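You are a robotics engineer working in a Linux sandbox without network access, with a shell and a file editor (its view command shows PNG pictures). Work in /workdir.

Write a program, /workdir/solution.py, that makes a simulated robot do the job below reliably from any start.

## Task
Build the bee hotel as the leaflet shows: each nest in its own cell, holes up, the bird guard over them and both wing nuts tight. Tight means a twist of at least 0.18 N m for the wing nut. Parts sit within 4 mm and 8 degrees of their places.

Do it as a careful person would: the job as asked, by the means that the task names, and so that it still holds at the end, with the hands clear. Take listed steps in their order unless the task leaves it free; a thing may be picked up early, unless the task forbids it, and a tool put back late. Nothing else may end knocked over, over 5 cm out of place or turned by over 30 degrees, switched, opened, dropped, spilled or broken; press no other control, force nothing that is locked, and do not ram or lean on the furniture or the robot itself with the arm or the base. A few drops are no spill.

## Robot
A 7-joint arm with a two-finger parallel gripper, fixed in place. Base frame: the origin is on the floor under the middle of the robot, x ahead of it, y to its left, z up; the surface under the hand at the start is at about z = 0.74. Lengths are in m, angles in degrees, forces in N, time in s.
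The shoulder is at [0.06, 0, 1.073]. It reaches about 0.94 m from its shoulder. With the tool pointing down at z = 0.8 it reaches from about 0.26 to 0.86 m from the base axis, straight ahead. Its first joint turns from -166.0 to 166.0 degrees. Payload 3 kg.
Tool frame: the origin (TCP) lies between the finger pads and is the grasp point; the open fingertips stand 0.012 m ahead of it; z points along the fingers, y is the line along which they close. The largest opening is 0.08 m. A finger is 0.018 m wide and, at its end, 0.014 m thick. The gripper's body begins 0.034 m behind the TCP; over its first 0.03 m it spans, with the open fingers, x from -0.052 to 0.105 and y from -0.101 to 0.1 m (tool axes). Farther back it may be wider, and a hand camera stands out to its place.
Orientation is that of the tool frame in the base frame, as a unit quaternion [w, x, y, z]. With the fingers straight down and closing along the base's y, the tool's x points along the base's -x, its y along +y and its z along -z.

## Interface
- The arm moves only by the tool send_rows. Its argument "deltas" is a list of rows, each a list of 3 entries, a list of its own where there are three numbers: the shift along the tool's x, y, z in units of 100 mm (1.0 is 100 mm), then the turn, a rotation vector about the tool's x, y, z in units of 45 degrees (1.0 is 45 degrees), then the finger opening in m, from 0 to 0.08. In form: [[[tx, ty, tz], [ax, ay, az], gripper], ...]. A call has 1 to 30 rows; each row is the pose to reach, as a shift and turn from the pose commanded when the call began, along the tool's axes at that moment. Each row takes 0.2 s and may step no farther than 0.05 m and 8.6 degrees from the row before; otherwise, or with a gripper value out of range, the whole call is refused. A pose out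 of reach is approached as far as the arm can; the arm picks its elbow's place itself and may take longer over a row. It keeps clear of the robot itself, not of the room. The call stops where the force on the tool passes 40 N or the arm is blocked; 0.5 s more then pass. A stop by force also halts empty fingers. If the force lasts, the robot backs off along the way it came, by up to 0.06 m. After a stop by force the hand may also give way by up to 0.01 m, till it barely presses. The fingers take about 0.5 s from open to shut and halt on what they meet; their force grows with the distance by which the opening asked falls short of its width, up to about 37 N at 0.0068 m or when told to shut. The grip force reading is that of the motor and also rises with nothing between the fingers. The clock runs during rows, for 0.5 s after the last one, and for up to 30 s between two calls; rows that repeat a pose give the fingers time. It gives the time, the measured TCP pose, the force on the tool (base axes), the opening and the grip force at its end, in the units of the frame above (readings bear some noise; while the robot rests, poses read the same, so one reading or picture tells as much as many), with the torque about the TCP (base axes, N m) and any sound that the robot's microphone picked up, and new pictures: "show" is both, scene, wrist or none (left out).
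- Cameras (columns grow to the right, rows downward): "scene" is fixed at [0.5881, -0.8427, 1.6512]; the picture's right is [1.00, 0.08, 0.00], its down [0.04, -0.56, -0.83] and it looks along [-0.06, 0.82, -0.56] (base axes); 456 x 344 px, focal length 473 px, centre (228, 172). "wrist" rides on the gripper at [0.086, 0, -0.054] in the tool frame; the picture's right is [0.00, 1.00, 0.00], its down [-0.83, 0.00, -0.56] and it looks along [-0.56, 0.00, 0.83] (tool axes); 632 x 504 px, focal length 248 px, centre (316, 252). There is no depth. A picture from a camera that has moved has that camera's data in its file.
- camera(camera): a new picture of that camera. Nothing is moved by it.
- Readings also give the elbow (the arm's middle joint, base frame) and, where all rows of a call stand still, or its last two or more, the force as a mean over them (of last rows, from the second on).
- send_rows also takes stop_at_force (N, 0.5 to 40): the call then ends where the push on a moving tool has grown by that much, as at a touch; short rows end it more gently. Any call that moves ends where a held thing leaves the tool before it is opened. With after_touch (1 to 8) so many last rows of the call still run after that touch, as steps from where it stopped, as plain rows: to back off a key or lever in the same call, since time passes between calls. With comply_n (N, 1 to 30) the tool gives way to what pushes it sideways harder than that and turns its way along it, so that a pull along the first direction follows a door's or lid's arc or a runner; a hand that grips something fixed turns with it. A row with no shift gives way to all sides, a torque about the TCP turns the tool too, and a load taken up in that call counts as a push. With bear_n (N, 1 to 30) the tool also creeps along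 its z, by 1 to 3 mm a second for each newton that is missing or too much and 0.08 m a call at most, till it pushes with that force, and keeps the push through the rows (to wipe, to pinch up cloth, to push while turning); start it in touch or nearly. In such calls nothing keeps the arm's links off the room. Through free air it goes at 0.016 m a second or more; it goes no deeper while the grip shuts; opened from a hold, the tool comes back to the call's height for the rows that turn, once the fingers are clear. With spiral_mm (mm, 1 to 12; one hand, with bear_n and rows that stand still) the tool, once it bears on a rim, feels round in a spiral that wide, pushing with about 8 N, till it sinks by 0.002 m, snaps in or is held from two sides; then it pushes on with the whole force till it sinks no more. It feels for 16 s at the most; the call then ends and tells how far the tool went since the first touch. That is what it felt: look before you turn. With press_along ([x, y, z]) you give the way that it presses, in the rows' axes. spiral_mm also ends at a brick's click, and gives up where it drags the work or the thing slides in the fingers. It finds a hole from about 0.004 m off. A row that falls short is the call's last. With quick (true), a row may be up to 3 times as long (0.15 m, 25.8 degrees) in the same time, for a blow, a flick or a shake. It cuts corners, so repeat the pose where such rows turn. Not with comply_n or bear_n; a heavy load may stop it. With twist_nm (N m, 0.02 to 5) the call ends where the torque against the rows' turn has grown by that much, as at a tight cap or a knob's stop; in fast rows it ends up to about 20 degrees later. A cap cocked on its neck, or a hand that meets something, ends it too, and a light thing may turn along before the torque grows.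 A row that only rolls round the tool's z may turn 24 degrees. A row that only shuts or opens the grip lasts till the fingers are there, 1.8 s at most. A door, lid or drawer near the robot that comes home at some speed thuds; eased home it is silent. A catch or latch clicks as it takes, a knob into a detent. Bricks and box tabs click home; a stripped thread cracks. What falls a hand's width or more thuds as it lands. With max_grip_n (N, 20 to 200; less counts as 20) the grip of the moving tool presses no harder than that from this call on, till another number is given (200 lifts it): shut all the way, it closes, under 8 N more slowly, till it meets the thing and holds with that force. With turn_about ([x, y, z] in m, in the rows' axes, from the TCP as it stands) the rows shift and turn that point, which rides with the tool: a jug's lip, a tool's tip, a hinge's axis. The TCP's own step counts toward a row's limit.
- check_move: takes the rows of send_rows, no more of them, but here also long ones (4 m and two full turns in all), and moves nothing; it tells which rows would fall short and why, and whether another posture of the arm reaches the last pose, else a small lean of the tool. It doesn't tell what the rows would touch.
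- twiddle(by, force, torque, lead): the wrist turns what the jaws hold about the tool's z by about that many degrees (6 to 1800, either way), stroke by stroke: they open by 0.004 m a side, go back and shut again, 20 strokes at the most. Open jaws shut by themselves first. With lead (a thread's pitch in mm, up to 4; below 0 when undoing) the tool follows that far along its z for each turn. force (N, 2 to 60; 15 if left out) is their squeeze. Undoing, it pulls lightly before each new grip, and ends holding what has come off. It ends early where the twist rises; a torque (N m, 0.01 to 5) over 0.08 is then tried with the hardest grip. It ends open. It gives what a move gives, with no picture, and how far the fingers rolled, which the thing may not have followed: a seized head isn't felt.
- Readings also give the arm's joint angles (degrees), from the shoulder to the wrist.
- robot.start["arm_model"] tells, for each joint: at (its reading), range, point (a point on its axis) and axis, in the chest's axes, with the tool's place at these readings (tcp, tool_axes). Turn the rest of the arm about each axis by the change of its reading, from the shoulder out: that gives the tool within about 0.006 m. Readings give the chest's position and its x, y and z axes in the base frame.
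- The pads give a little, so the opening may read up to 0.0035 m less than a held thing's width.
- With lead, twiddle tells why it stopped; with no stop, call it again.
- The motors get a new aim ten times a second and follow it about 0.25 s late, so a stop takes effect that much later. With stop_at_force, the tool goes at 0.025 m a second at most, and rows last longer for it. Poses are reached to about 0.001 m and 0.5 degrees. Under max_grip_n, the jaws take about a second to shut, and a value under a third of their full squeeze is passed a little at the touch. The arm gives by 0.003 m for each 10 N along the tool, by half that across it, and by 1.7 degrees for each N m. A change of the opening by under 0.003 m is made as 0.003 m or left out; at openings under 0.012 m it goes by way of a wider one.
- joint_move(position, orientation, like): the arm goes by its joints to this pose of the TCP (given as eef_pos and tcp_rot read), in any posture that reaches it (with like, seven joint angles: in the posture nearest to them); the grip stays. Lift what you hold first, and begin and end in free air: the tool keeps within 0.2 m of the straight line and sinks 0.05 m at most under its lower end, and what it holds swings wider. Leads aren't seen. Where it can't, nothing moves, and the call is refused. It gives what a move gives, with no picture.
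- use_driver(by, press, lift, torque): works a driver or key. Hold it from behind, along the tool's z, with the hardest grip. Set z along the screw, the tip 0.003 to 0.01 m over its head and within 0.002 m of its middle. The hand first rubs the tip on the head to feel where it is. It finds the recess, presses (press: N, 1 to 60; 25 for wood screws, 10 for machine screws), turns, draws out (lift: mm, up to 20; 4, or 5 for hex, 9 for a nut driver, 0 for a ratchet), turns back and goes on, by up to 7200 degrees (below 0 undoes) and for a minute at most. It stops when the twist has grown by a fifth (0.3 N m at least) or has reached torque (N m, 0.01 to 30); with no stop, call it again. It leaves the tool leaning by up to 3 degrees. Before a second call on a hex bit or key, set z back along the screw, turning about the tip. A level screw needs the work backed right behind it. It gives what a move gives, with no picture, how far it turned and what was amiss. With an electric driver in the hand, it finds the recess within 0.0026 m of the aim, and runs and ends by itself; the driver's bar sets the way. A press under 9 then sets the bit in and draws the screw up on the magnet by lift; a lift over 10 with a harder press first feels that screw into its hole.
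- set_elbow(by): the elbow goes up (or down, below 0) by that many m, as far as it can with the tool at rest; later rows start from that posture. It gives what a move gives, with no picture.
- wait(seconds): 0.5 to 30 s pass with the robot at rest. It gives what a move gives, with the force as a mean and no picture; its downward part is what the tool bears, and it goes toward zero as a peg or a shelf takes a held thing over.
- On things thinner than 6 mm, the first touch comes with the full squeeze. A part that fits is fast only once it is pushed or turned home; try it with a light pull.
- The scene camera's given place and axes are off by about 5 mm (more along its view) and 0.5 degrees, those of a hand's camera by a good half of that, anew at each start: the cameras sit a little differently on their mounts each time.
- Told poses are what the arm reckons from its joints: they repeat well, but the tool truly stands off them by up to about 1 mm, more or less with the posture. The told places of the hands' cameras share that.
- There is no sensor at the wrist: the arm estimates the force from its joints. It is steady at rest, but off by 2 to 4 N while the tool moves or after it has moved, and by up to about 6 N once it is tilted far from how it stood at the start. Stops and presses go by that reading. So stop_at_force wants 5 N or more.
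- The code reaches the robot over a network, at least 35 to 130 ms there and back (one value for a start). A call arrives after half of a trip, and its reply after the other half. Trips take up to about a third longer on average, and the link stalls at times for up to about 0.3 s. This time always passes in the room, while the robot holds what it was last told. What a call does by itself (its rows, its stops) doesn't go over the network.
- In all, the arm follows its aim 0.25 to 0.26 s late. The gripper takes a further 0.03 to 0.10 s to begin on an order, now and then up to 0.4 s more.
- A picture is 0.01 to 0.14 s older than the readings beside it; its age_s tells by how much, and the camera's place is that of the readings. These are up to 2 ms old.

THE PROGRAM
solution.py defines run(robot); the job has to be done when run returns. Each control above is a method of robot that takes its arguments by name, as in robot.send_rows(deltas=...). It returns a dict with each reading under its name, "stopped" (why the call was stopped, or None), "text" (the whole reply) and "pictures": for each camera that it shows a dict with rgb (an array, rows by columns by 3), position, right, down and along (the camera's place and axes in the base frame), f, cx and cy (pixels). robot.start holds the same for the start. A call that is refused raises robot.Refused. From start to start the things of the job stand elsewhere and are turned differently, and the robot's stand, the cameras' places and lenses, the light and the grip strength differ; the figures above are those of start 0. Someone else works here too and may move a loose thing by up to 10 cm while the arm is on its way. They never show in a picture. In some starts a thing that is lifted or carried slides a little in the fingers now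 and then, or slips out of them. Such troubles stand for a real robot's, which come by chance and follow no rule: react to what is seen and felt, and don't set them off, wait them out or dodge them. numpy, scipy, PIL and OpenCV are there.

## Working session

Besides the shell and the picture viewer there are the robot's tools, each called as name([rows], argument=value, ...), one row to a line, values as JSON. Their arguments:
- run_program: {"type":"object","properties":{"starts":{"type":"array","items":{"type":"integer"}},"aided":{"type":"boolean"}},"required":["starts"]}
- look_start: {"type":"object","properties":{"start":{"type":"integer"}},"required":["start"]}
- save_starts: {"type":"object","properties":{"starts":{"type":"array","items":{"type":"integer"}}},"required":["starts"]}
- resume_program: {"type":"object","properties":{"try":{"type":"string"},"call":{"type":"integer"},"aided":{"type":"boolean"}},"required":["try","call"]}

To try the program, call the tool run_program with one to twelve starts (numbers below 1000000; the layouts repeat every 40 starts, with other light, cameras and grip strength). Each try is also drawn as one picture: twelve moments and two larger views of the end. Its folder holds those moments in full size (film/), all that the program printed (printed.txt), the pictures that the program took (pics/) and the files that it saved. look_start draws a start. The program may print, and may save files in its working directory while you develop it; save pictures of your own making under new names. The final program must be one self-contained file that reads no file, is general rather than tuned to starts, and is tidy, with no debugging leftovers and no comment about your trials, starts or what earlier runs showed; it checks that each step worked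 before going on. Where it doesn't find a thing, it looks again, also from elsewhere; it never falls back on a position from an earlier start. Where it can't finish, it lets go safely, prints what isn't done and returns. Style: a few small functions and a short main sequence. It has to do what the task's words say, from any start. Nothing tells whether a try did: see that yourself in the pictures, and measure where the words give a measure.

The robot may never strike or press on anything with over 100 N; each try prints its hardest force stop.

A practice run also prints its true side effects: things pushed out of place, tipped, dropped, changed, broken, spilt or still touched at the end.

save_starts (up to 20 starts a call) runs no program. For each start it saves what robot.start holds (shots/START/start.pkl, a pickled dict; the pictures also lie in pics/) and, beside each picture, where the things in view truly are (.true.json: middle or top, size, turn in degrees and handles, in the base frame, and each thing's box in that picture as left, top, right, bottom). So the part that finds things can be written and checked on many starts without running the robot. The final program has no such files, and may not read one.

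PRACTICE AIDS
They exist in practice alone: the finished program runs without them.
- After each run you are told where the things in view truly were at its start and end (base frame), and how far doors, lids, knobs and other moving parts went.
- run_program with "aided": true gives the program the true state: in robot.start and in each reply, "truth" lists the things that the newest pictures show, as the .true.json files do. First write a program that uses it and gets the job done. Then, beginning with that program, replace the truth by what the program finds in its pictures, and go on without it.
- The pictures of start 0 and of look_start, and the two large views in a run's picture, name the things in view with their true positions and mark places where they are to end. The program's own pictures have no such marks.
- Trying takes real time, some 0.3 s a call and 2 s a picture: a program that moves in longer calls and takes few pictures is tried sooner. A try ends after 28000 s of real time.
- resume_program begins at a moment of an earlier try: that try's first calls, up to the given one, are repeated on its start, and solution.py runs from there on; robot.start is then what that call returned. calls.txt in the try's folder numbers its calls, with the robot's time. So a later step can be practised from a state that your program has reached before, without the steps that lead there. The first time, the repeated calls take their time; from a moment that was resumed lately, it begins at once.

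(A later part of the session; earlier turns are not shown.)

```bash
cd /workdir && cat src/c_shapes.py src/d_vision.py src/e_parts.py
```

```text
# ---------------------------------------------------------------- shapes

def circle(x, y, radius, count=16):
    return np.array([[x, y] + radius * heading(a)[:2] for a in np.arange(count) * 360 / count])


def rectangle(x0, x1, y0, y1):
    return np.array([(x0, y0), (x1, y0), (x1, y1), (x0, y1)], float)


def beads(a, b, step, least=2):
    count = max(least, int(norm(np.subtract(b, a)) / step))
    return np.add(a, np.outer((np.arange(count) + 0.5) / count, np.subtract(b, a)))


class Shape:
    """A thing in its own frame: convex bodies, the edges that show, and points on its skin."""

    def __init__(self, step=5.0, least=2):
        self.step, self.least, self.firsts, self.corners, self.rods, self.bores = step, least, [], [], [], []
        self.planes, self.edges, self.skin = np.zeros((0, 4)), np.zeros((0, 6)), np.zeros((0, 3))
        self.opaque = slice(None)

    def stroke(self, a, b):
        points = beads(a, b, self.step, self.least)
        return np.c_[points, np.tile(unit(np.subtract(b, a)), (len(points), 1))]

    def line(self, *corners):
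        self.edges = np.vstack([self.edges, *(self.stroke(a, b) for a, b in zip(corners, corners[1:]))])

    def loop(self, outline, z):
        self.line(*[(x, y, z) for x, y in [*outline, outline[0]]])

    def ring(self, x, y, z, radius):
        out = circle(0, 0, 1, max(8, int(6.3 * radius / self.step)))
        rim = np.c_[[x, y] + radius * out, np.full(len(out), z), -out[:, 1], out[:, 0], np.zeros(len(out))]
        self.edges = np.vstack([self.edges, rim])

    def bore(self, x, y, z, radius):
        self.bores.append((x, y, z, radius))
        self.ring(x, y, z, radius)

    def prism(self, outline, low, high, lined=False):
        outline = np.array(outline, float)
        sides = np.roll(outline, -1, 0) - outline
        normals = unit(sides[:, ::-1] * [1, -1])
        normals *= np.sign(normals[0] @ (outline[0] - outline.mean(0)))
        walls = np.c_[normals, np.zeros(len(sides)), -(normals * outline).sum(1)]
        self.firsts.append(len(self.planes))
        self.corners.append(np.array([(x, y, z) for x, y in outline for z in (low, high)]))
        self.planes = np.vstack([self.planes, walls, (0, 0, 1, -high), (0, 0, -1, low)])
        rim = np.vstack([outline, *(beads(a, a + side, 5, 0) for a, side in zip(outline, sides))])
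        layers = [np.c_[rim, np.full(len(rim), z)] for z in np.linspace(high, low, 2 + int((high - low) / 12))]
        grid = np.mgrid[rim[:, 0].min():rim[:, 0].max():8, rim[:, 1].min():rim[:, 1].max():8].reshape(2, -1).T
        lid = grid[(grid @ normals.T + walls[:, 3]).max(1) < -2]
        self.skin = np.vstack([self.skin, *layers, np.c_[lid, np.full(len(lid), high)]])
        if lined:
            self.loop(outline, low)
            self.loop(outline, high)
            for x, y in outline if high - low > 10 else []:
                self.line((x, y, low), (x, y, high))
        return self

    def box(self, x0, x1, y0, y1, low, high, lined=False):
        return self.prism(rectangle(x0, x1, y0, y1), low, high, lined)

    def rod(self, x, y, radius, low, high):
        self.rods.append((x, y, radius, low, high))
        return self.prism(circle(x, y, radius), low, high)

    def turned(self, pose):
        self.planes, self.skin = self.planes @ inverse(pose), apply(pose, self.skin)
        self.edges = np.hstack([apply(pose, self.edges[:, :3]), apply(pose, self.edges[:, 3:])])
        self.corners = [apply(pose, corners) for corners in self.corners]
        return self

    @cached_property
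    def middle(self):
        return (self.skin.min(0) + self.skin.max(0)) / 2

    def gaps(self, points):
        """How far each point lies outside the shape; below 0 it lies inside."""
        heights = self.planes[:, :3] @ points.T + self.planes[:, 3:]
        return np.min([body.max(0) for body in np.split(heights, self.firsts[1:])], 0)

    def hides(self, points, eye, margin):
        """Which points are out of the eye's sight behind the shape, swollen by the margin."""
        heights = self.planes[:, :3] @ points.T + self.planes[:, 3:] - margin
        slopes = self.planes[:, :3] @ (eye - points).T + 1e-9
        enter = np.maximum.reduceat(np.where(slopes < 0, -heights / slopes, 0), self.firsts)
        leave = np.minimum.reduceat(np.where(slopes > 0, -heights / slopes, 1), self.firsts)
        return (np.maximum(enter, 0) < np.minimum(leave, 1))[self.opaque].any(0)

    def contour(self, eye):
        """Points and directions of the edges that face the eye."""
        edges = [self.edges]
        for x, y, radius, low, high in self.rods:
            sight = eye[:2] - (x, y)
            for side in (-1, 1) if norm(sight) > radius else ():
                graze = bearing(sight) + side * np.degrees(np.arccos(radius / norm(sight)))
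                foot = (x, y, 0) + radius * heading(graze)
                edges.append(self.stroke(foot + low * UP, foot + high * UP))
        edges = np.vstack(edges)
        return edges[~self.hides(edges[:, :3], eye, -0.15)]


def fingers_shape(opening):
    fingers = Shape().box(-21, 21, -102, 102, -60, -34)
    for side in (-1, 1):
        fingers.box(-9, 9, side * opening / 2, side * (opening / 2 + 14), -10, 12)
        fingers.box(-10.5, 10.5, side * (opening / 2 + 6), side * (opening / 2 + 27), -34, -10)
    return fingers


@lru_cache(None)
def hand_shape(opening):
    hand = fingers_shape(opening).box(-32, 32, -102, 102, -110, -60).box(-50, 50, -50, 50, -270, -105)
    return hand.box(-53, 0, -17, 17, -82, -43).box(0, 75, -7, 7, -100, -62).box(70, 108, -13, 13, -85, -46)


def case_shape():
    case = Shape().box(-96, 96, -67, 59, 0, 12)
    case.line((-96, 57, 82), (-96, -67, 82), (96, -67, 82), (96, 57, 82))
    case.line((-96, 45, 0), (-96, -67, 0), (96, -67, 0), (96, 45, 0))
    case.line((-84, 67, 82), (84, 67, 82))
    for s in (-1, 1):
        case.box(s * 89, s * 96, -67, 59, 0, 82).box(-89, 89, s * 60, s * 67, 0, 82).rod(0, s * 61, 2.8, 82, 147)
        case.ring(0, s * 61, 149, 2.1)
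        case.line((s * 96, -67, 0), (s * 96, -67, 82))
        case.prism([(0, 137.8), (s * 110, 60.9), (s * 110, 49.3), (0, 125.8)], 0, 94)
        case.line((0, 137.8, 94), (s * 110, 60.9, 94), (s * 110, 49.3, 94), (0, 125.8, 94))
        case.line((0, 137.8, 0), (s * 110, 60.9, 0), (s * 110, 60.9, 94))
        case.box(-25.7, 25.7, s * 55, s * 60, 12, 82).line((-24, s * 55, 82), (24, s * 55, 82))
        for t in (-1, 1):
            case.box(s * 84, s * 89, t * 3.3, t * 60, 12, 82).box(s * 32.3, s * 84, t * 55, t * 60, 12, 82)
            case.line((s * 84, t * 5, 82), (s * 84, t * 55, 82), (s * 34, t * 55, 82))
    return case


def divider_shape(length, slots, low, high):
    divider = Shape(5, 6).box(-length / 2, length / 2, -3, 3, *((0, low) if low else (high, 70)))
    ends = [-length / 2, *(slot + side * 3.4 for slot in slots for side in (-1, 1)), length / 2]
    for x0, x1 in zip(ends[::2], ends[1::2]):
        divider.box(x0, x1, -3, 3, low, high)
        divider.loop(rectangle(x0 + 2 * (x0 > ends[0]), x1 - 2 * (x1 < ends[-1]), -3, 3), 70 if low else 0)
    divider.loop(rectangle(ends[0], ends[-1], -3, 3), 0 if low else 70)
    for x, y in product(ends, (-3, 3)):
        divider.line(*[(x, y, z) for z in ((0, 70) if abs(x) == length / 2 else (low, high))])
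    return divider


def block_shape(rows, pitch, radius):
    block = Shape(3).box(-25, 25, -25, 25, 0, 90, lined=True)
    for x, y in product((np.arange(rows) - (rows - 1) / 2) * pitch, repeat=2):
        block.bore(x, y, 90, radius)
    return block


def round_shape(radius, height, rings, bores=(), step=3):
    shape = Shape(step).rod(0, 0, radius, 0, height)
    for z, r in rings:
        shape.ring(0, 0, z, r)
    for x, y, r in bores:
        shape.bore(x, y, height, r)
    return shape


def spacer_shape():
    spacer = Shape(1.5).rod(0, 0, 6.5, 1.3, 36.7)
    for z, sunk in ((0, 1.3), (38, 36.7)):
        spacer.ring(0, 0, z, 6.5)
        spacer.ring(0, 0, z, 4.45)
        spacer.bore(0, 0, sunk, 3.25)
    return spacer


def guard_shape():
    guard = Shape(4).box(-9, 9, -61, 61, 0, 15.7)
    for s in (-1, 1):
        guard.box(s * 88, s * 96, -67, 67, 0, 4.5).box(-96, 96, s * 59, s * 67, 0, 4.5).rod(0, s * 61, 11, 4.5, 15.7)
        guard.ring(0, s * 61, 15.7, 11)
        guard.bore(0, s * 61, 15.7, 3.3)
        guard.line((s * 9, -54, 15.7), (s * 9, 54, 15.7))
        for x, y in ((96, 67), (88, 59)):
            guard.line((s * 12, -y, 4.5), (s * x, -y, 4.5), (s * x, y, 4.5), (s * 12, y, 4.5))
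    guard.opaque = slice(len(guard.firsts))
    return guard.box(-88, 88, -59, 59, 2, 3.5)


def nut_shape():
    nut = round_shape(8.5, 12.3, [(0, 8.5), (12.3, 8.5)], [(0, 0, 3)], step=2)
    for s in (-1, 1):
        nut.box(s * 6, s * 16, -2, 2, 11, 15).box(s * 12, s * 18.5, -2, 2, 12, 22)
        nut.loop(rectangle(s * 12, s * 18.5, -2, 2), 22)
    return nut


def board_shape():
    board = Shape(6).box(-100, 160, -146, 23, 0, 15, lined=True)
    for x, y, half in ((0, 0, 83), (-28, -62, 54), (-28, -120, 54)):
        for side in (-1, 1):
            board.box(x - half, x + half, y + side * 3.3, y + side * 10, 15, 27.5)
            board.line((x - half, y + side * 10, 27.5), (x + half, y + side * 10, 27.5))
    return board.box(68, 72, -64, -60, 15, 27).box(68, 72, -122, -118, 15, 27)


def leaflet_shape():
    leaflet = Shape(12).box(-214, 214, 0, 306, -4, 0)
    leaflet.loop(rectangle(-214, 214, 0, 306), 0)
    return leaflet.turned(turn(x=60)).box(-214, 214, 7, 50, 0, 10).box(-190, 190, 80, 190, 20, 120)


# ---------------------------------------------------------------- seeing

def sample(image, pixels):
    """The image's values at a grid of (column, row) places."""
    return cv2.remap(image, np.asarray(pixels, np.float32), None, cv2.INTER_LINEAR)


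class View:
    """A wrist picture with its edge slopes and its colours relative to the table's."""

    def __init__(self, picture, arm):
        self.arm, self.hand, self.fingers = arm, arm.pose, fingers_shape(arm.gap)
        self.focal, self.centre = picture["f"], np.array([picture["cx"], picture["cy"]]) - 0.5
        self.image = cv2.GaussianBlur(np.asarray(picture["rgb"], np.float32), None, 0.6)
        self.slopes = [cv2.Scharr(self.image, -1, *order) / 32 for order in ((1, 0), (0, 1))]

    @property
    def camera(self):
        return self.hand @ self.arm.mount

    def pixels(self, seen):
        return seen[..., :2] / np.maximum(seen[..., 2:], 1) * self.focal + self.centre

    @cached_property
    def tint(self):
        """Log brightness, redness and blueness of each pixel, all 0 on the bare table."""
        red, green, blue = np.moveaxis(self.image, 2, 0)
        teal = (green > 1.13 * red) & (blue > 0.95 * red) & (green > 0.92 * blue) & (green > 50)
        table = np.median(self.image[teal], 0) if teal.mean() > 0.01 else np.array([100, 135, 125])
        return np.float32(np.log((self.image + 8) / (table + 8)) @ [[1 / 3, 1, 0], [1 / 3, -1, -1], [1 / 3, 0, 1]])

    @cached_property
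    def steepness(self):
        """A weight for each pixel ahead of the fingers that is 1 where it looks straight down."""
        rows, columns = np.indices(self.image.shape[:2])
        rays = unit(np.dstack([columns - self.centre[0], rows - self.centre[1], np.full(rows.shape, self.focal)]))
        return np.float32(np.maximum(-rays @ self.camera[2, :3], 0) ** 8 * (rows < 318))

    def sight_of(self, point):
        return sample(self.steepness, [[self.pixels(apply(inverse(self.camera), point))]])[0, 0]

    @cached_property
    def ridges(self):
        """For eight directions, how much each pixel looks like an edge across that direction."""
        across, down = self.slopes
        xx, xy, yy = (np.einsum("ijk,ijk->ij", a, b) for a, b in ((across, across), (across, down), (down, down)))
        strength, angle = np.sqrt(xx + yy), np.arctan2(2 * xy, xx - yy)
        strength /= strength + 12
        ridges = [strength * np.maximum(np.cos(angle - k * np.pi / 4), 0) ** 2 for k in range(8)]
        return np.stack([cv2.GaussianBlur(cv2.dilate(ridge, np.ones((2, 2))), None, 0.8) for ridge in ridges])

    def trace(self, shape, pose, pivot, others):
        """A shape's visible edge points: their pixels, their normals, and how fast the pixels move
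        with a nudge of the shape about the pivot and with a nudge of the camera."""
        eye, to_camera = spot(self.camera), inverse(self.camera)
        edges = shape.contour(apply(inverse(pose), eye))
        points, tangents = apply(pose, edges[:, :3]), edges[:, 3:] @ (to_camera @ pose)[:3, :3].T
        pixels = self.pixels(apply(to_camera, points))
        keep = (pixels > 4).all(1) & (pixels < (627, 460)).all(1)
        for blocker, place, margin in [(self.fingers, self.hand, 1.0), *((t.shape, t.pose, -0.5) for t in others)]:
            keep[keep] = ~blocker.hides(apply(inverse(place), points[keep]), apply(inverse(place), eye), margin)
        seen, arms = apply(to_camera, points[keep]), apply(inverse(pivot), points[keep])
        lens = np.zeros((len(seen), 2, 3))
        lens[:, [0, 1], [0, 1]], lens[:, :, 2] = 1, -seen[:, :2] / seen[:, 2:]
        lens *= self.focal / seen[:, 2, None, None]
        normals = unit(np.einsum("nij,nj->ni", lens, tangents[keep]))[:, ::-1] * [1, -1]
        shifts = lens @ (to_camera @ pivot)[:3, :3]
        turns, swings = np.radians(np.cross(arms[:, None], shifts)), np.radians(np.cross(seen[:, None], lens))
        return pixels[keep], normals, np.dstack([shifts, turns, -lens, -swings])

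    def offsets(self, pixels, normals, reach):
        """How far along each normal the nearest strong edge lies, and how strong it is."""
        steps = np.arange(-reach - 0.5, reach + 0.6, 0.5)
        across, down = (sample(slope, pixels[:, None] + steps[:, None] * normals[:, None]) for slope in self.slopes)
        slopes = norm(across * normals[:, 0, None, None] + down * normals[:, 1, None, None])
        before, here, after = slopes[:, :-2], slopes[:, 1:-1], slopes[:, 2:]
        peaks = here * (here >= before) * (here > after)
        best = np.arange(len(pixels)), (peaks * np.exp(-(steps[1:-1] / reach) ** 2)).argmax(1)
        bend = np.minimum(before[best] - 2 * here[best] + after[best], -1e-6)
        return steps[1:-1][best[1]] + np.clip(0.25 * (before[best] - after[best]) / bend, -0.5, 0.5), peaks[best]


def coarse_step(traces, slack):
    """The nudge within the slack that lays the most edge points on edges of their direction."""
    dice, best = np.random.default_rng(0), np.zeros(6)
    for spread in (1.0, 0.4, 0.15):
        tries = np.vstack([best, best + dice.uniform(-spread, spread, (int(300 + 1500 * spread), 6)) * slack])
        scores = []
        for view, pixels, normals, rates in traces:
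            some = dice.permutation(len(pixels))[:400 // len(traces)]
            places = np.rint(pixels[some, :, None] + rates[some, :, :6] @ tries.T).astype(int)
            way = np.rint(np.arctan2(normals[some, 1], normals[some, 0]) * 8 / np.pi).astype(int) % 8
            scores.append(view.ridges[way[:, None], places[:, 1].clip(0, 503), places[:, 0].clip(0, 631)])
        best = tries[np.argmax(np.vstack(scores).mean(0) - 0.01 * ((tries / slack) ** 2).sum(1))]
    return best


def fine_step(traces, reach, slack, moved):
    """The robust least-squares nudge onto the nearest edges, and the share of points that it lays on one."""
    rows = np.vstack([np.einsum("ni,nij->nj", normals, rates) for _, _, normals, rates in traces]) * slack
    misses, strengths = np.hstack([view.offsets(pixels, normals, reach) for view, pixels, normals, _ in traces])
    step = np.zeros(12)
    for _ in range(6):
        weights = np.clip(strengths / 12 - 0.15, 0, 1) / (1 + ((misses - rows @ step) / (0.3 * reach)) ** 2)
        step = np.linalg.solve(rows.T * weights @ rows + np.eye(12), rows.T @ (weights * misses) - moved / slack)
    return step * slack, ((abs(misses - rows @ step) < 0.8) & (strengths > 4)).mean()


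def fit(shape, pose, views, slack, others=(), pivot=None):
    """Lays a shape's edges on those in the views. The slack bounds its nudge about the pivot, and that
    of the camera's mount if it has twelve numbers. Gives the pose and the share of edges that were met."""
    pivot = shift(*apply(pose, shape.middle)) if pivot is None else pivot
    reaches = (2.5, 1.5, 1.5) if len(slack) == 6 else (5, 4, 3, 2, 1.5, 1.5)
    slack, moved, share = np.r_[slack, np.zeros(12 - len(slack))] + 1e-6, np.zeros(12), 0.0
    start = inverse(pivot) @ pose
    for reach in (None, *reaches):
        traces = [(view, *view.trace(shape, pose, pivot, others)) for view in views]
        traces = [trace for trace in traces if len(trace[1]) > 11]
        if not traces:
            return pose, 0.0
        if reach:
            step, share = fine_step(traces, reach, slack, moved)
        else:
            step = np.r_[coarse_step(traces, slack[:6]), np.zeros(6)]
        moved += step
        pose = pivot @ nudge(moved[:6]) @ start
        views[0].arm.mount = views[0].arm.mount @ nudge(step[6:])
    return pose, share


# ---------------------------------------------------------------- the parts

@dataclass
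class Rest:
    """A way to lie: the pose on a support, the height and tint of the face seen from above, the turn
    after which that face looks the same, the heights of likely supports, and turns that it can't tell."""
    attitude: np.ndarray
    face: float
    tint: tuple
    period: float
    levels: tuple = (0,)
    unseen_turns: tuple = (0,)


@dataclass(eq=False)
class Kind:
    """A sort of thing: its width between the fingers, where to grasp it, and its poses that count as one."""
    name: str
    shape: Shape
    rests: list
    width: float = 0.0
    grasps: tuple = ()
    twins: tuple = ()
    slack: tuple = (6, 6, 0, 0, 0, 4)


@dataclass(eq=False)
class Thing:
    """A thing that was seen; its seat is its pose in the case once it is built in."""
    kind: Kind
    pose: np.ndarray
    seat: np.ndarray = None
    lost: bool = False

    @property
    def shape(self):
        return self.kind.shape

    @property
    def skin(self):
        return apply(self.pose, self.shape.skin)

    @property
    def middle(self):
        return apply(self.pose, self.shape.middle)


def upright(*details):
    return Rest(np.eye(4), *details)


def lying(radius, face, tint, levels=(0,)):
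    return Rest(shift(z=radius) @ turn(x=90), face, tint, 180, levels)


def spins(step):
    return [turn(z=yaw) for yaw in range(0, 360, step)]


def grasps(places, yaw=0, pitches=(0,), rolls=(0,)):
    return [shift(*place) @ pointing(yaw, pitch, roll) for place, pitch, roll in product(places, pitches, rolls)]


def nest(name, shape, rests, step):
    return Kind(name, shape, rests, 50, grasps([(0, 0, 85)], pitches=range(-45, 46, 15)), spins(step))


def block(name, rows, pitch, radius, tint):
    return nest(name, block_shape(rows, pitch, radius), [upright(90, tint, 90), lying(25, 50, tint)], 90)


def divider(name, shape, tint, offset):
    rests = [upright(70, tint, 180, (15,)), lying(3, 6, tint, (0, 15))]
    return Kind(name, shape, rests, 6, grasps([(-offset, 0, 63), (offset, 0, 63)], pitches=(0, -15, 15)), spins(180))


STEEL = (0.43, 0.29, 0.02)
CASE = Kind("case", case_shape(), [upright(94, (-0.23, 0.97, -0.17), 360)], slack=(8, 8, 6, 0, 0, 4))
LEAFLET = Kind("leaflet", leaflet_shape(), [upright(10, (0.5, 0.3, 0.0), 180, (0,), (0, 180))], slack=(25, 25, 0, 0, 0, 4))
BOARD = Kind("divider board", board_shape(), [upright(15, (-0.5, 0.58, -0.25), 180, (0,), (0, 180))])
LONG = divider("long divider", divider_shape(176, (-29, 29), 35, 70), (0.46, 0.34, -0.16), 43)
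SHORT = divider("short divider", divider_shape(118.5, (0,), 0, 35), (0.38, 0.43, -0.27), 16)
SPACER = Kind("spacer", spacer_shape(), [upright(38, STEEL, 1, (0, 4, 15)), lying(6.5, 8, STEEL, (0, 4, 15))], 13,
              grasps([(0, 0, 34)], pitches=(0, -15, 15, -30, 30)) + grasps([(0, 0, 29)], pitches=(-90, -75, -60, -45, 45, 60, 75, 90)),
              spins(15) + [shift(z=38) @ turn(x=180) @ spin for spin in spins(15)], (6, 6, 2, 0, 0, 4))
GREY = block("grey nest block", 2, 32, 3.8, (0.29, 0.31, -0.03))
PALE = block("pale nest block", 3, 16.5, 3.5, (0.34, 0.44, -0.29))
BROWN = block("brown nest block", 4, 12, 2.3, (-0.13, 0.56, -0.27))
RED = block("red nest block", 5, 9, 2.3, (-0.14, 0.94, -0.31))
LOG = nest("nest log", round_shape(25, 90, [(0, 25), (90, 23.3)], [(x, y, 2.6) for x, y in [(0, 0), *circle(0, 0, 13.5, 6)]]),
           [upright(90, (0.46, 0.36, -0.16), 60)], 15)
REED = nest("reed bundle", round_shape(25, 75, [(0, 25), (75, 25), (85, 24.2)]).rod(0, 0, 24.2, 75, 85).prism(circle(0, 0, 14), 85, 90),
            [upright(86, (-0.05, 0.44, -0.42, 0.7), 1)], 15)
GUARD = Kind("bird guard", guard_shape(), [upright(5.7, (-0.19, 0.59, -0.27), 180)], 18,
             grasps([(0, y, 18) for y in (0, -25, 25)], 90, (0, -15, 15), (0, -8, 8)), spins(180))
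NUT = Kind("wing nut", nut_shape(), [upright(12.3, (0.25, 0.38, -0.5), 1, (21,), range(0, 180, 30))], 17,
           grasps([(0, 0, 14)]), spins(180), (6, 6, 0, 0, 0, 15))
```

```bash
cd /workdir && cat src/f_search.py src/g_plan.py
```

```text
# ---------------------------------------------------------------- finding

def likeness(view, rest, known):
    """Per pixel: how like the face's tint it is, and its weight, which is nil on taller known things."""
    weight = view.steepness.copy()
    for thing in known:
        for corners in (apply(thing.pose, corners) for corners in thing.shape.corners):
            if corners[:, 2].max() > TABLE + rest.levels[-1] + rest.face + 3:
                hull = cv2.convexHull(np.int32(view.pixels(apply(inverse(view.camera), corners)).clip(-9999, 9999)))
                cv2.fillConvexPoly(weight, hull, 0)
                cv2.polylines(weight, [hull], True, 0, 5)
    mottle = rest.tint[3] if len(rest.tint) > 3 else 0.28
    unlike = (((view.tint - np.float32(rest.tint[:3])) / np.float32([mottle, 0.14, 0.13])) ** 2).sum(2)
    return np.dstack([np.exp(-unlike / 2) * weight, weight])


def ground_map(views, layers, height, centre, cells, grain):
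    """The weighted mean of the views' layers on a level plane."""
    x, y = centre[:2] - grain * cells
    plane = np.array([[grain, 0, x], [0, grain, y], [0, 0, height], [0, 0, 1]])
    total = 0
    for view, layer in zip(views, layers):
        lens = np.array([[view.focal, 0, view.centre[0]], [0, view.focal, view.centre[1]], [0, 0, 1]])
        total += cv2.warpPerspective(layer, lens @ inverse(view.camera)[:3] @ plane, (2 * cells + 1,) * 2,
                                     flags=cv2.WARP_INVERSE_MAP | cv2.INTER_LINEAR)
    return total[..., 0] / (total[..., 1] + 1e-3)


def stencil(shape, rest, centre, cells, grain):
    """Weights that compare a thing's face with its holes and its surroundings."""
    plane = np.mgrid[-cells:cells + 1, -cells:cells + 1][::-1].reshape(2, -1).T * grain + centre[:2]
    points = apply(inverse(rest.attitude), np.c_[plane, np.full(len(plane), rest.face - 1.5)])
    gaps, holes = shape.gaps(points), np.zeros(len(points), bool)
    for x, y, z, radius in shape.bores:
        holes |= (norm(points[:, :2] - (x, y)) < radius - 0.4) & (abs(z - rest.face) < 2)
    parts = [(gaps < 0) & ~holes, (gaps > 0.5) & (gaps < 3 * grain), holes]
    face, *rims = [part / part.sum() for part in parts if part.any()]
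    return np.float32(face - np.mean(rims, 0)).reshape(2 * cells + 1, -1)


def sightings(shape, rest, views, known, centre, radius):
    """Likely poses of a shape that lies in the given way, with the contrast of its face at each."""
    skin = apply(rest.attitude, shape.skin)
    face = skin[abs(skin[:, 2] - rest.face) < 7] * [1, 1, 0]
    centred = (face.min(0) + face.max(0)) / 2
    size = norm(face - centred).max()
    grain = max(1.5, size / 55)
    half, cells = int(size / grain) + 4, int((radius + size) / grain)
    weights, layers = stencil(shape, rest, centred, half, grain), [likeness(view, rest, known) for view in views]
    for level in rest.levels:
        ground = ground_map(views, layers, TABLE + level + rest.face, centre, cells, grain)
        best, best_yaw = np.zeros_like(ground), np.zeros_like(ground)
        for yaw in np.arange(0, rest.period, max(4, 250 / size)):
            turned = cv2.warpAffine(weights, cv2.getRotationMatrix2D((half, half), -yaw, 1), weights.shape)
            contrast = cv2.filter2D(ground, -1, turned)
            best_yaw[contrast > best] = yaw
            best = np.maximum(best, contrast)
        for _ in range(6):
            _, contrast, _, (column, row) = cv2.minMaxLoc(best)
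            cv2.circle(best, (column, row), int(np.clip(size, 15, 30) / grain), 0, -1)
            x, y = centre[:2] + grain * (np.array([column, row]) - cells)
            if contrast > 0.12:
                for yaw in best_yaw[row, column] + np.array(rest.unseen_turns):
                    yield standing(x, y, TABLE + level, yaw) @ shift(*-centred) @ rest.attitude, contrast


def overlaps(shape, pose, known):
    core = apply(pose, np.vstack([(corners + corners.mean(0)) / 2 for corners in shape.corners]))
    return any((thing.shape.gaps(apply(inverse(thing.pose), core)) < 0).mean() > 0.15 for thing in known)


def table_outline(views, centre):
    bare = Rest(np.eye(4), 0, (0, 0, 0), 1)
    ground = ground_map(views, [likeness(view, bare, []) for view in views], TABLE, centre, 200, 4)
    outlines, _ = cv2.findContours(np.uint8(ground > 0.4), cv2.RETR_EXTERNAL, cv2.CHAIN_APPROX_SIMPLE)
    return np.float32(centre[:2] + 4 * (cv2.convexHull(max(outlines, key=cv2.contourArea))[:, 0] - 200))


def inside(outline, point):
    return cv2.pointPolygonTest(outline, (float(point[0]), float(point[1])), True)


def find(kind, views, known, table, centre, radius):
    """The most convincing thing of a kind, besides the known ones, that the views show near a place."""
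    best, found = 0.1, None
    for rest in kind.rests:
        for pose, contrast in sightings(kind.shape, rest, views, known, centre, radius):
            if inside(table, spot(pose)) < -40:
                continue
            nearest = sorted(views, key=lambda view: -view.sight_of(spot(pose)))[:8 if kind is LEAFLET else 3]
            pose, share = fit(kind.shape, pose, nearest, kind.slack, known)
            LOGF.append((kind.name, rest is kind.rests[0], pose, contrast, share, overlaps(kind.shape, pose, known)))
            if share > 0.48 and contrast * share**2 > best and not overlaps(kind.shape, pose, known):
                best, found = contrast * share**2, Thing(kind, pose)
        if best > 0.25:
            break
    return found

LOGF = []

# ---------------------------------------------------------------- planning

class Obstacles:
    """The skin points of some things, and the room that they and the table leave."""

    def __init__(self, things):
        self.points = np.vstack([np.zeros((1, 3)), *(thing.skin for thing in things)])

    def room(self, shape, pose):
        local, corners = apply(inverse(pose), self.points), np.vstack(shape.corners)
        near = ((local > corners.min(0) - 30) & (local < corners.max(0) + 30)).all(1)
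        return min(shape.gaps(local[near]).min(initial=30), lowest(shape, pose) - TABLE)

    def room_for_arm(self, hand, opening):
        links = posture(hand)[1]
        axis = np.vstack([beads(a, b, 50) for a, b in zip(links, links[1:])])
        arm = min(cdist(axis, self.points[::7]).min(), axis[:, 2].min() - TABLE) - 65
        return min(arm, self.room(hand_shape(round(opening)), hand))


def lowest(shape, pose):
    return apply(pose, np.vstack(shape.corners))[:, 2].min()


def raised(pose, by):
    return shift(z=by) @ pose


def lean(hand):
    return np.degrees(np.arccos(np.clip(-hand[2, 2], -1, 1)))


def awkwardness(hand):
    return lean(hand) + abs(polar(hand)[5] - 45) / 15 + max(strain(hand) + 15, 0) / 2


def picks(thing, others):
    """The grasps, in the thing's frame, that the hand can reach without touching anything; best first."""
    kind, obstacles, options = thing.kind, Obstacles(others), []
    for twin, grasp in product(kind.twins, kind.grasps):
        hand = thing.pose @ twin @ grasp
        if lean(hand) < 47 and abs(hand[2, 1]) < 0.15 and max(strain(hand), strain(raised(hand, 60))) < 0:
            hand = raised(hand, max(0, lowest(thing.shape, thing.pose) + 1.5 - lowest(hand_shape(0), hand)))
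            room = obstacles.room_for_arm(hand, kind.width + 12)
            if room > 1.2:
                options.append((awkwardness(hand) + 5 * max(9 - room, 0), twin, inverse(thing.pose) @ hand))
    return sorted(options, key=lambda option: option[0])


def setting(kind, grasp, goal, obstacles, near=None):
    """How to bring a thing in this grasp to its goal: the cost, the thing's pose, and the height
    above that pose at which the fingers have to let go. None if there is no way."""
    best = None
    for pose in (goal @ twin for twin in kind.twins if twin[2, 2] > 0):
        hand = pose @ grasp
        cost = awkwardness(hand) - lean(hand) / 2 + (0 if near is None else abs(polar(hand)[5] - polar(near)[5]))
        if max(strain(hand), strain(raised(hand, 150))) < 0:
            for rise in range(1, 36, 2):
                if best and cost + 2 * rise > best[0]:
                    break
                if obstacles.room_for_arm(raised(hand, rise), kind.width + 7) > 2:
                    best = cost + 2 * rise, pose, rise
    return best


def plan(thing, goal, others):
    """The best twin and grasp to take a thing to its goal with, or None."""
    obstacles, best, tried = Obstacles(others), None, {}
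    for cost, twin, grasp in picks(thing, others):
        if best and cost > best[0]:
            break
        grasp = inverse(twin) @ grasp
        key = tuple(np.round(grasp, 1).flat)
        if key not in tried:
            tried[key] = setting(thing.kind, grasp, goal, obstacles)
        if tried[key] and (not best or cost + tried[key][0] < best[0]):
            best = cost + tried[key][0], twin, grasp
    return best and best[1:]


def free_place(thing, others, table):
    """A pose on the bare table within easy reach, well away from everything."""
    points, best = Obstacles(others).points[::5, :2], None
    for radius, azimuth in product(range(400, 680, 30), range(-120, 121, 4)):
        place = SHOULDER[:2] + radius * heading(azimuth)[:2]
        room = min(norm(points - place).min(), 2 * inside(table, place), 150)
        worth = room - 0.05 * norm(place - thing.middle[:2])
        if not best or worth > best[0]:
            best = worth, standing(*place, TABLE, azimuth)
    return best[1]


def viewpoint(target, distance, spin, things):
    """A hand pose near the given spin from which the camera has a clear look at a point."""
    obstacles, ray = Obstacles(things), unit(CAMERA[:3, :3] @ (0, -0.2, 1))
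    options = product(range(-90, 181, 30), (0, 15, -20), (distance, distance + 70, distance + 140))
    for yaw, pitch, far in sorted(options, key=lambda o: abs(o[0] - spin) + 3 * abs(o[1]) + o[2]):
        axes = pointing(bearing(target - SHOULDER) + yaw, pitch)
        hand = shift(*(target - apply(axes, spot(CAMERA) + far * ray))) @ axes
        eye = spot(hand @ CAMERA)
        hidden = any(t.shape.hides(apply(inverse(t.pose), [target]), apply(inverse(t.pose), eye), -1)[0]
                     for t in things if t.skin[:, 2].max() > target[2] + 10 and t.kind is not CASE)
        if not hidden and strain(hand) < 0 and obstacles.room_for_arm(hand, OPEN) > 20:
            return hand
    raise Trouble("there is no place to look from")


def detours(start, goal, cruise):
    """Ever wider ways from one pose to another: straight, over the top, and round near the shoulder."""
    if apart(start, goal) < 150:
        yield [goal]
    for height, radius in [*((cruise + more, 999) for more in (0, 30, 60, 120, 180)), (cruise + 120, 620), (1130, 520)]:
        ends = [raised(pose, np.clip(height - pose[2, 3], 0, 999 if radius == 999 else 90)) for pose in (start, goal)]
        tops = [from_polar(min(r, radius), azimuth, max(z, height), *rest) for r, azimuth, z, *rest in map(polar, ends)]
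        yield [ends[0], *tops, ends[1], goal]
```

```bash
cd /workdir && cat src/h_bench.py src/i_handle.py src/j_main.py
```

```text
# ---------------------------------------------------------------- the bench

class Bench:
    """The arm, the things that it has seen, and the one that it holds."""

    def __init__(self, robot):
        self.arm, self.things, self.held, self.grasp = Arm(robot), [], None, None
        scene = camera_pose(robot.start["pictures"]["scene"])
        self.middle = spot(scene) + scene[:3, 2] * (TABLE - scene[2, 3]) / scene[2, 2]
        self.table = self.case = None

    def besides(self, *things):
        return [other for other in self.things if other not in things and not other.lost]

    def travel(self, goal):
        """Goes to a pose by the first way that keeps the hand and its load clear of everything."""
        arm, obstacles = self.arm, Obstacles(self.besides(self.held))
        loads = [(self.held.shape, inverse(self.grasp))] if self.held else []

        def room(hand):
            return min([obstacles.room_for_arm(hand, max(arm.gap, arm.aim)),
                        *(obstacles.room(shape, hand @ pose) for shape, pose in loads)])

        hang = max(hand[2, 3] - lowest(shape, hand @ pose) for hand in (arm.pose, goal)
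                   for shape, pose in [(hand_shape(0), np.eye(4)), *loads])
        needed = min(12, 0.7 * min(room(arm.pose), room(goal)) - 1.5)
        for corners in detours(arm.pose, goal, TABLE + (110 if loads else 170) + hang):
            poses = [pose for a, b in zip([arm.pose, *corners], corners) for pose in route(a, b, 15)]
            if all(strain(pose) < 9 and room(pose) > needed for pose in poses):
                return arm.go(*corners)
        raise Trouble("there is no clear way for the arm")

    def look(self):
        view = self.arm.look()
        if self.held:
            self.held.pose = self.arm.pose @ inverse(self.grasp)
        return view

    def look_at(self, point, distance, spin=45):
        self.travel(viewpoint(point, distance, spin, self.besides(self.held)))
        return self.look()

    def sweep(self, radius=570, spin=90):
        """Pictures along an arc high over the table."""
        azimuths, views = bearing(self.middle - SHOULDER) + np.linspace(-56, 52, 8), []
        for azimuth in azimuths if polar(self.arm.pose)[1] < azimuths[4] else azimuths[::-1]:
            axes, eye = pointing(azimuth + spin, 19), SHOULDER + radius * heading(azimuth) + 52 * UP
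            self.travel(shift(*(eye - spot(axes @ CAMERA))) @ axes)
            views.append(self.look())
        return views

    def refit(self, thing, views, across=5):
        """Brings a thing's pose up to date; tells whether the views show it about where it was."""
        slack = (across, across, 1.5 * (thing.kind is SPACER), 0, 0, across * (2 if thing.kind is NUT else 0.8))
        pose, share = fit(thing.shape, thing.pose, views, slack, self.besides(thing))
        there = share > (0.42 if norm(apply(pose, thing.shape.middle) - thing.middle) < 2 else 0.55)
        if there:
            self.place(thing, pose)
        return there

    def place(self, thing, pose):
        thing.pose, thing.lost = pose, False
        for part in self.things:
            if part.seat is not None:
                part.pose = self.case.pose @ part.seat

    def discover(self, kinds, views):
        """Adds what the views show of the kinds; gives the kinds that they don't show."""
        missing = []
        for kind in kinds:
            thing = find(kind, views, self.things, self.table, self.middle, 650)
            (self.things if thing else missing).append(thing or kind)
        return missing

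    def locate(self, thing, spin):
        """Takes a close look at a thing and at its neighbours."""
        top = np.r_[thing.middle[:2], min(thing.skin[:, 2].max(), TABLE + 90)]
        view = self.look_at(top, 240 if thing.kind in (CASE, GUARD, LONG) else 190, spin)
        self.expect(thing, view)
        return view

    def expect(self, thing, view):
        if not self.refit(thing, [view]):
            thing.lost = True
            raise Trouble(f"the {thing.kind.name} is not where it was")

    def search(self, thing):
        """Looks for a lost thing, first round its last place and then over the whole table."""
        centre = np.r_[thing.middle[:2], TABLE + 45]
        for radius, look in ((200, lambda: [self.look_at(centre, 300, spin) for spin in (-45, 45, 135)]), (700, self.sweep)):
            found = find(thing.kind, look(), self.besides(thing), self.table, centre, radius)
            if found:
                return self.place(thing, found.pose)
        raise Trouble(f"the {thing.kind.name} is nowhere to be seen")


def calibrate(case, views):
    level = raised(case.pose, TABLE - case.pose[2, 3])
    case.pose, _ = fit(case.shape, level, views, (8, 8, 0, 0, 0, 3, 3, 3, 4, 0.5, 0.5, 0.5))


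def survey(bench, kinds):
    """Finds the case and the leaflet, measures the camera's mount on the case, and finds all else."""
    views = bench.sweep()
    bench.table = table_outline(views, bench.middle)
    if bench.discover([CASE], views):
        raise Trouble("the case is nowhere to be seen")
    bench.case = case = bench.things[0]
    calibrate(case, views)
    if bench.discover([LEAFLET], views):
        raise Trouble("the leaflet is nowhere to be seen")
    rounds = [bench.look_at(apply(case.pose, (0, 25, 82)), 270, spin) for spin in (150, 60, -30, -90)]
    calibrate(case, rounds)
    bench.table = table_outline(views, bench.middle)
    return [kind.name for kind in bench.discover(kinds, views + rounds)]


# ---------------------------------------------------------------- handling

def lift_clear(obstacles, shape, pose, room):
    """The least height to raise a shape by, so that it has the given room there and above."""
    return next((by + 3 for by in range(150, 0, -3) if obstacles.room(shape, raised(pose, by)) < room), 3)


def pick(bench, thing, twin, grasp):
    """Takes a thing in the given grasp and lifts it clear."""
    arm, width = bench.arm, thing.kind.width
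    arm.aim = OPEN
    far = bench.locate(thing, polar(thing.pose @ twin @ grasp)[5])
    above = thing.skin[:, 2].max() + 22 - lowest(fingers_shape(0), thing.pose @ twin @ grasp)
    bench.travel(raised(thing.pose @ twin @ grasp, above))
    near = bench.look()
    bench.expect(thing, near)
    bench.refit(thing, [near, far], 2)
    arm.aim, hand = width + 12, thing.pose @ twin @ grasp
    arm.go(raised(hand, above - 8))
    if not arm.feel(hand):
        raise Trouble(f"the fingers met something at the {thing.kind.name}")
    arm.grip(0)
    if abs(arm.gap + 1 - width) > 3.5:
        raise Trouble(f"the fingers missed the {thing.kind.name}")
    thing.pose, bench.held, bench.grasp = thing.pose @ twin, thing, grasp
    arm.go(raised(hand, 30 + min(50, lift_clear(Obstacles(bench.besides(thing)), thing.shape, thing.pose, 8))))


def check_grasp(bench, view):
    """Measures how the held thing sits between the fingers."""
    held = bench.held
    fits = [fit(held.shape, held.pose, [view], slack, bench.besides(held), view.hand)
            for slack in ((1, 0.5, 1, 0.7, 0.7, 0.7), (5, 0.6, 7, 1.5, 8, 1.5))]
    pose, share = fits[int(fits[1][1] > fits[0][1] + 0.1)]
    if share < 0.5:
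        raise Trouble(f"the {held.kind.name} does not sit in the fingers as it should")
    held.pose, bench.grasp = pose, inverse(pose) @ view.hand


def line_up(bench, goal_of, on_case):
    """Brings the held thing just over its goal, by the camera; gives its pose at the goal and the release height."""
    held = bench.held
    for attempt in range(6):
        obstacles = Obstacles(bench.besides(held))
        way = setting(held.kind, bench.grasp, goal_of(), obstacles, bench.arm.pose if attempt else None)
        if not way:
            raise Trouble(f"the {held.kind.name} can't be set down from this grasp")
        _, pose, rise = way
        above = lift_clear(obstacles, held.shape, pose, 5) + (15 if attempt == 0 else 0)
        hand = raised(pose @ bench.grasp, max(above, rise))
        if attempt > 1 and abs(six_of(inverse(bench.arm.pose) @ hand)[[0, 1, 3, 4, 5]]).max() < 0.8:
            bench.arm.go(hand)
            return pose, rise
        (bench.arm.go if attempt else bench.travel)(hand)
        view = bench.look()
        check_grasp(bench, view)
        if on_case:
            bench.expect(bench.case, view)
    raise Trouble(f"the {held.kind.name} does not line up")


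def put(bench, goal_of, on_case):
    """Lowers the held thing to its goal and lets go."""
    arm, held = bench.arm, bench.held
    for _ in range(4):
        pose, rise = line_up(bench, goal_of, on_case)
        start, end = arm.pose, raised(pose @ bench.grasp, rise)
        if arm.feel(end) or arm.pose[2, 3] < end[2, 3] + 6:
            arm.grip(held.kind.width + 7)
            held.pose, bench.held = pose, None
            return arm.go(raised(arm.pose, 75))
        arm.go(start)
    raise Trouble(f"the {held.kind.name} does not go in")


def confirm(bench, thing):
    """Checks on a fresh picture that a thing is where it was put."""
    pose, share = fit(thing.shape, thing.pose, [bench.look()], (1, 1, 6, 1, 1, 2), bench.besides(thing))
    error = six_of(inverse(thing.pose) @ pose)
    if share < 0.4 or norm(error[:2]) > 3.5 or abs(error[2]) > 5.5:
        thing.lost = True
        raise Trouble(f"the {thing.kind.name} is not where it was put")


def set_aside(bench, thing):
    """Moves a thing to a free place within easy reach; tells whether the hand can get at it."""
    place = free_place(thing, bench.besides(thing), bench.table)
    way = plan(thing, place, bench.besides(thing))
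    if way:
        pick(bench, thing, *way)
        put(bench, lambda: place, False)
    return bool(way)


def advance(bench, kind, seat):
    """Makes one move toward having a thing of the kind in the seat; tells whether it is there."""
    loose = [thing for thing in bench.things if thing.kind is kind and thing.seat is None]
    for thing in loose:
        way = plan(thing, bench.case.pose @ seat, bench.besides(thing))
        if way:
            pick(bench, thing, *way)
            put(bench, lambda: bench.case.pose @ seat, True)
            confirm(bench, thing)
            thing.seat = inverse(bench.case.pose) @ thing.pose
            return True
    nests = [other for other in bench.besides(*loose) if other.kind.width == 50 and other.seat is None]
    nests.sort(key=lambda other: apart(other.pose, loose[0].pose))
    if not any(set_aside(bench, thing) for thing in [*loose, *nests[:2]]):
        raise Trouble(f"the hand can't get at the {kind.name}")
    return False


def recover(bench):
    """Frees the hand after a trouble and finds again what has been lost."""
    arm, held = bench.arm, bench.held
    if held and arm.gap < held.kind.width - 4:
        held.pose, held.lost, bench.held = arm.pose @ inverse(bench.grasp), True, None
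    if not bench.held:
        arm.grip(min(arm.gap + 8, OPEN))
        arm.go(raised(arm.pose, max(0, TABLE + 200 - arm.pose[2, 3])))
        arm.aim = OPEN
    for thing in bench.things:
        if thing.lost:
            bench.search(thing)
    if bench.held:
        raise Trouble("dev: still held")


def persist(bench, step, *details):
    for _ in range(8):
        try:
            if step(bench, *details):
                return
        except Trouble:
            recover(bench)
    raise Trouble("dev: gave up")


# ---------------------------------------------------------------- the job

STUDS = (-61, 61)
STEPS = [(LONG, shift(0, 0, 12)), (SHORT, standing(-29, 0, 12, 90)), (SHORT, standing(29, 0, 12, 90)),
         *((SPACER, shift(0, y, 82)) for y in STUDS),
         (LOG, shift(0, 93.5, 12)), (REED, shift(0, 29, 12)), (PALE, shift(-58, 29, 12)), (RED, shift(58, 29, 12)),
         (BROWN, shift(0, -29, 12)), (GREY, shift(-58, -29, 12)), (REED, shift(58, -29, 12)),
         (GUARD, shift(0, 0, 120))]


def run(robot):
    bench = Bench(robot)
    print(survey(bench, [LONG, SHORT, SHORT, BOARD, GUARD, LOG, PALE, RED, GREY, BROWN, REED, REED, NUT, NUT, SPACER, SPACER]))
    for kind, seat in STEPS:
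        persist(bench, advance, kind, seat)
```

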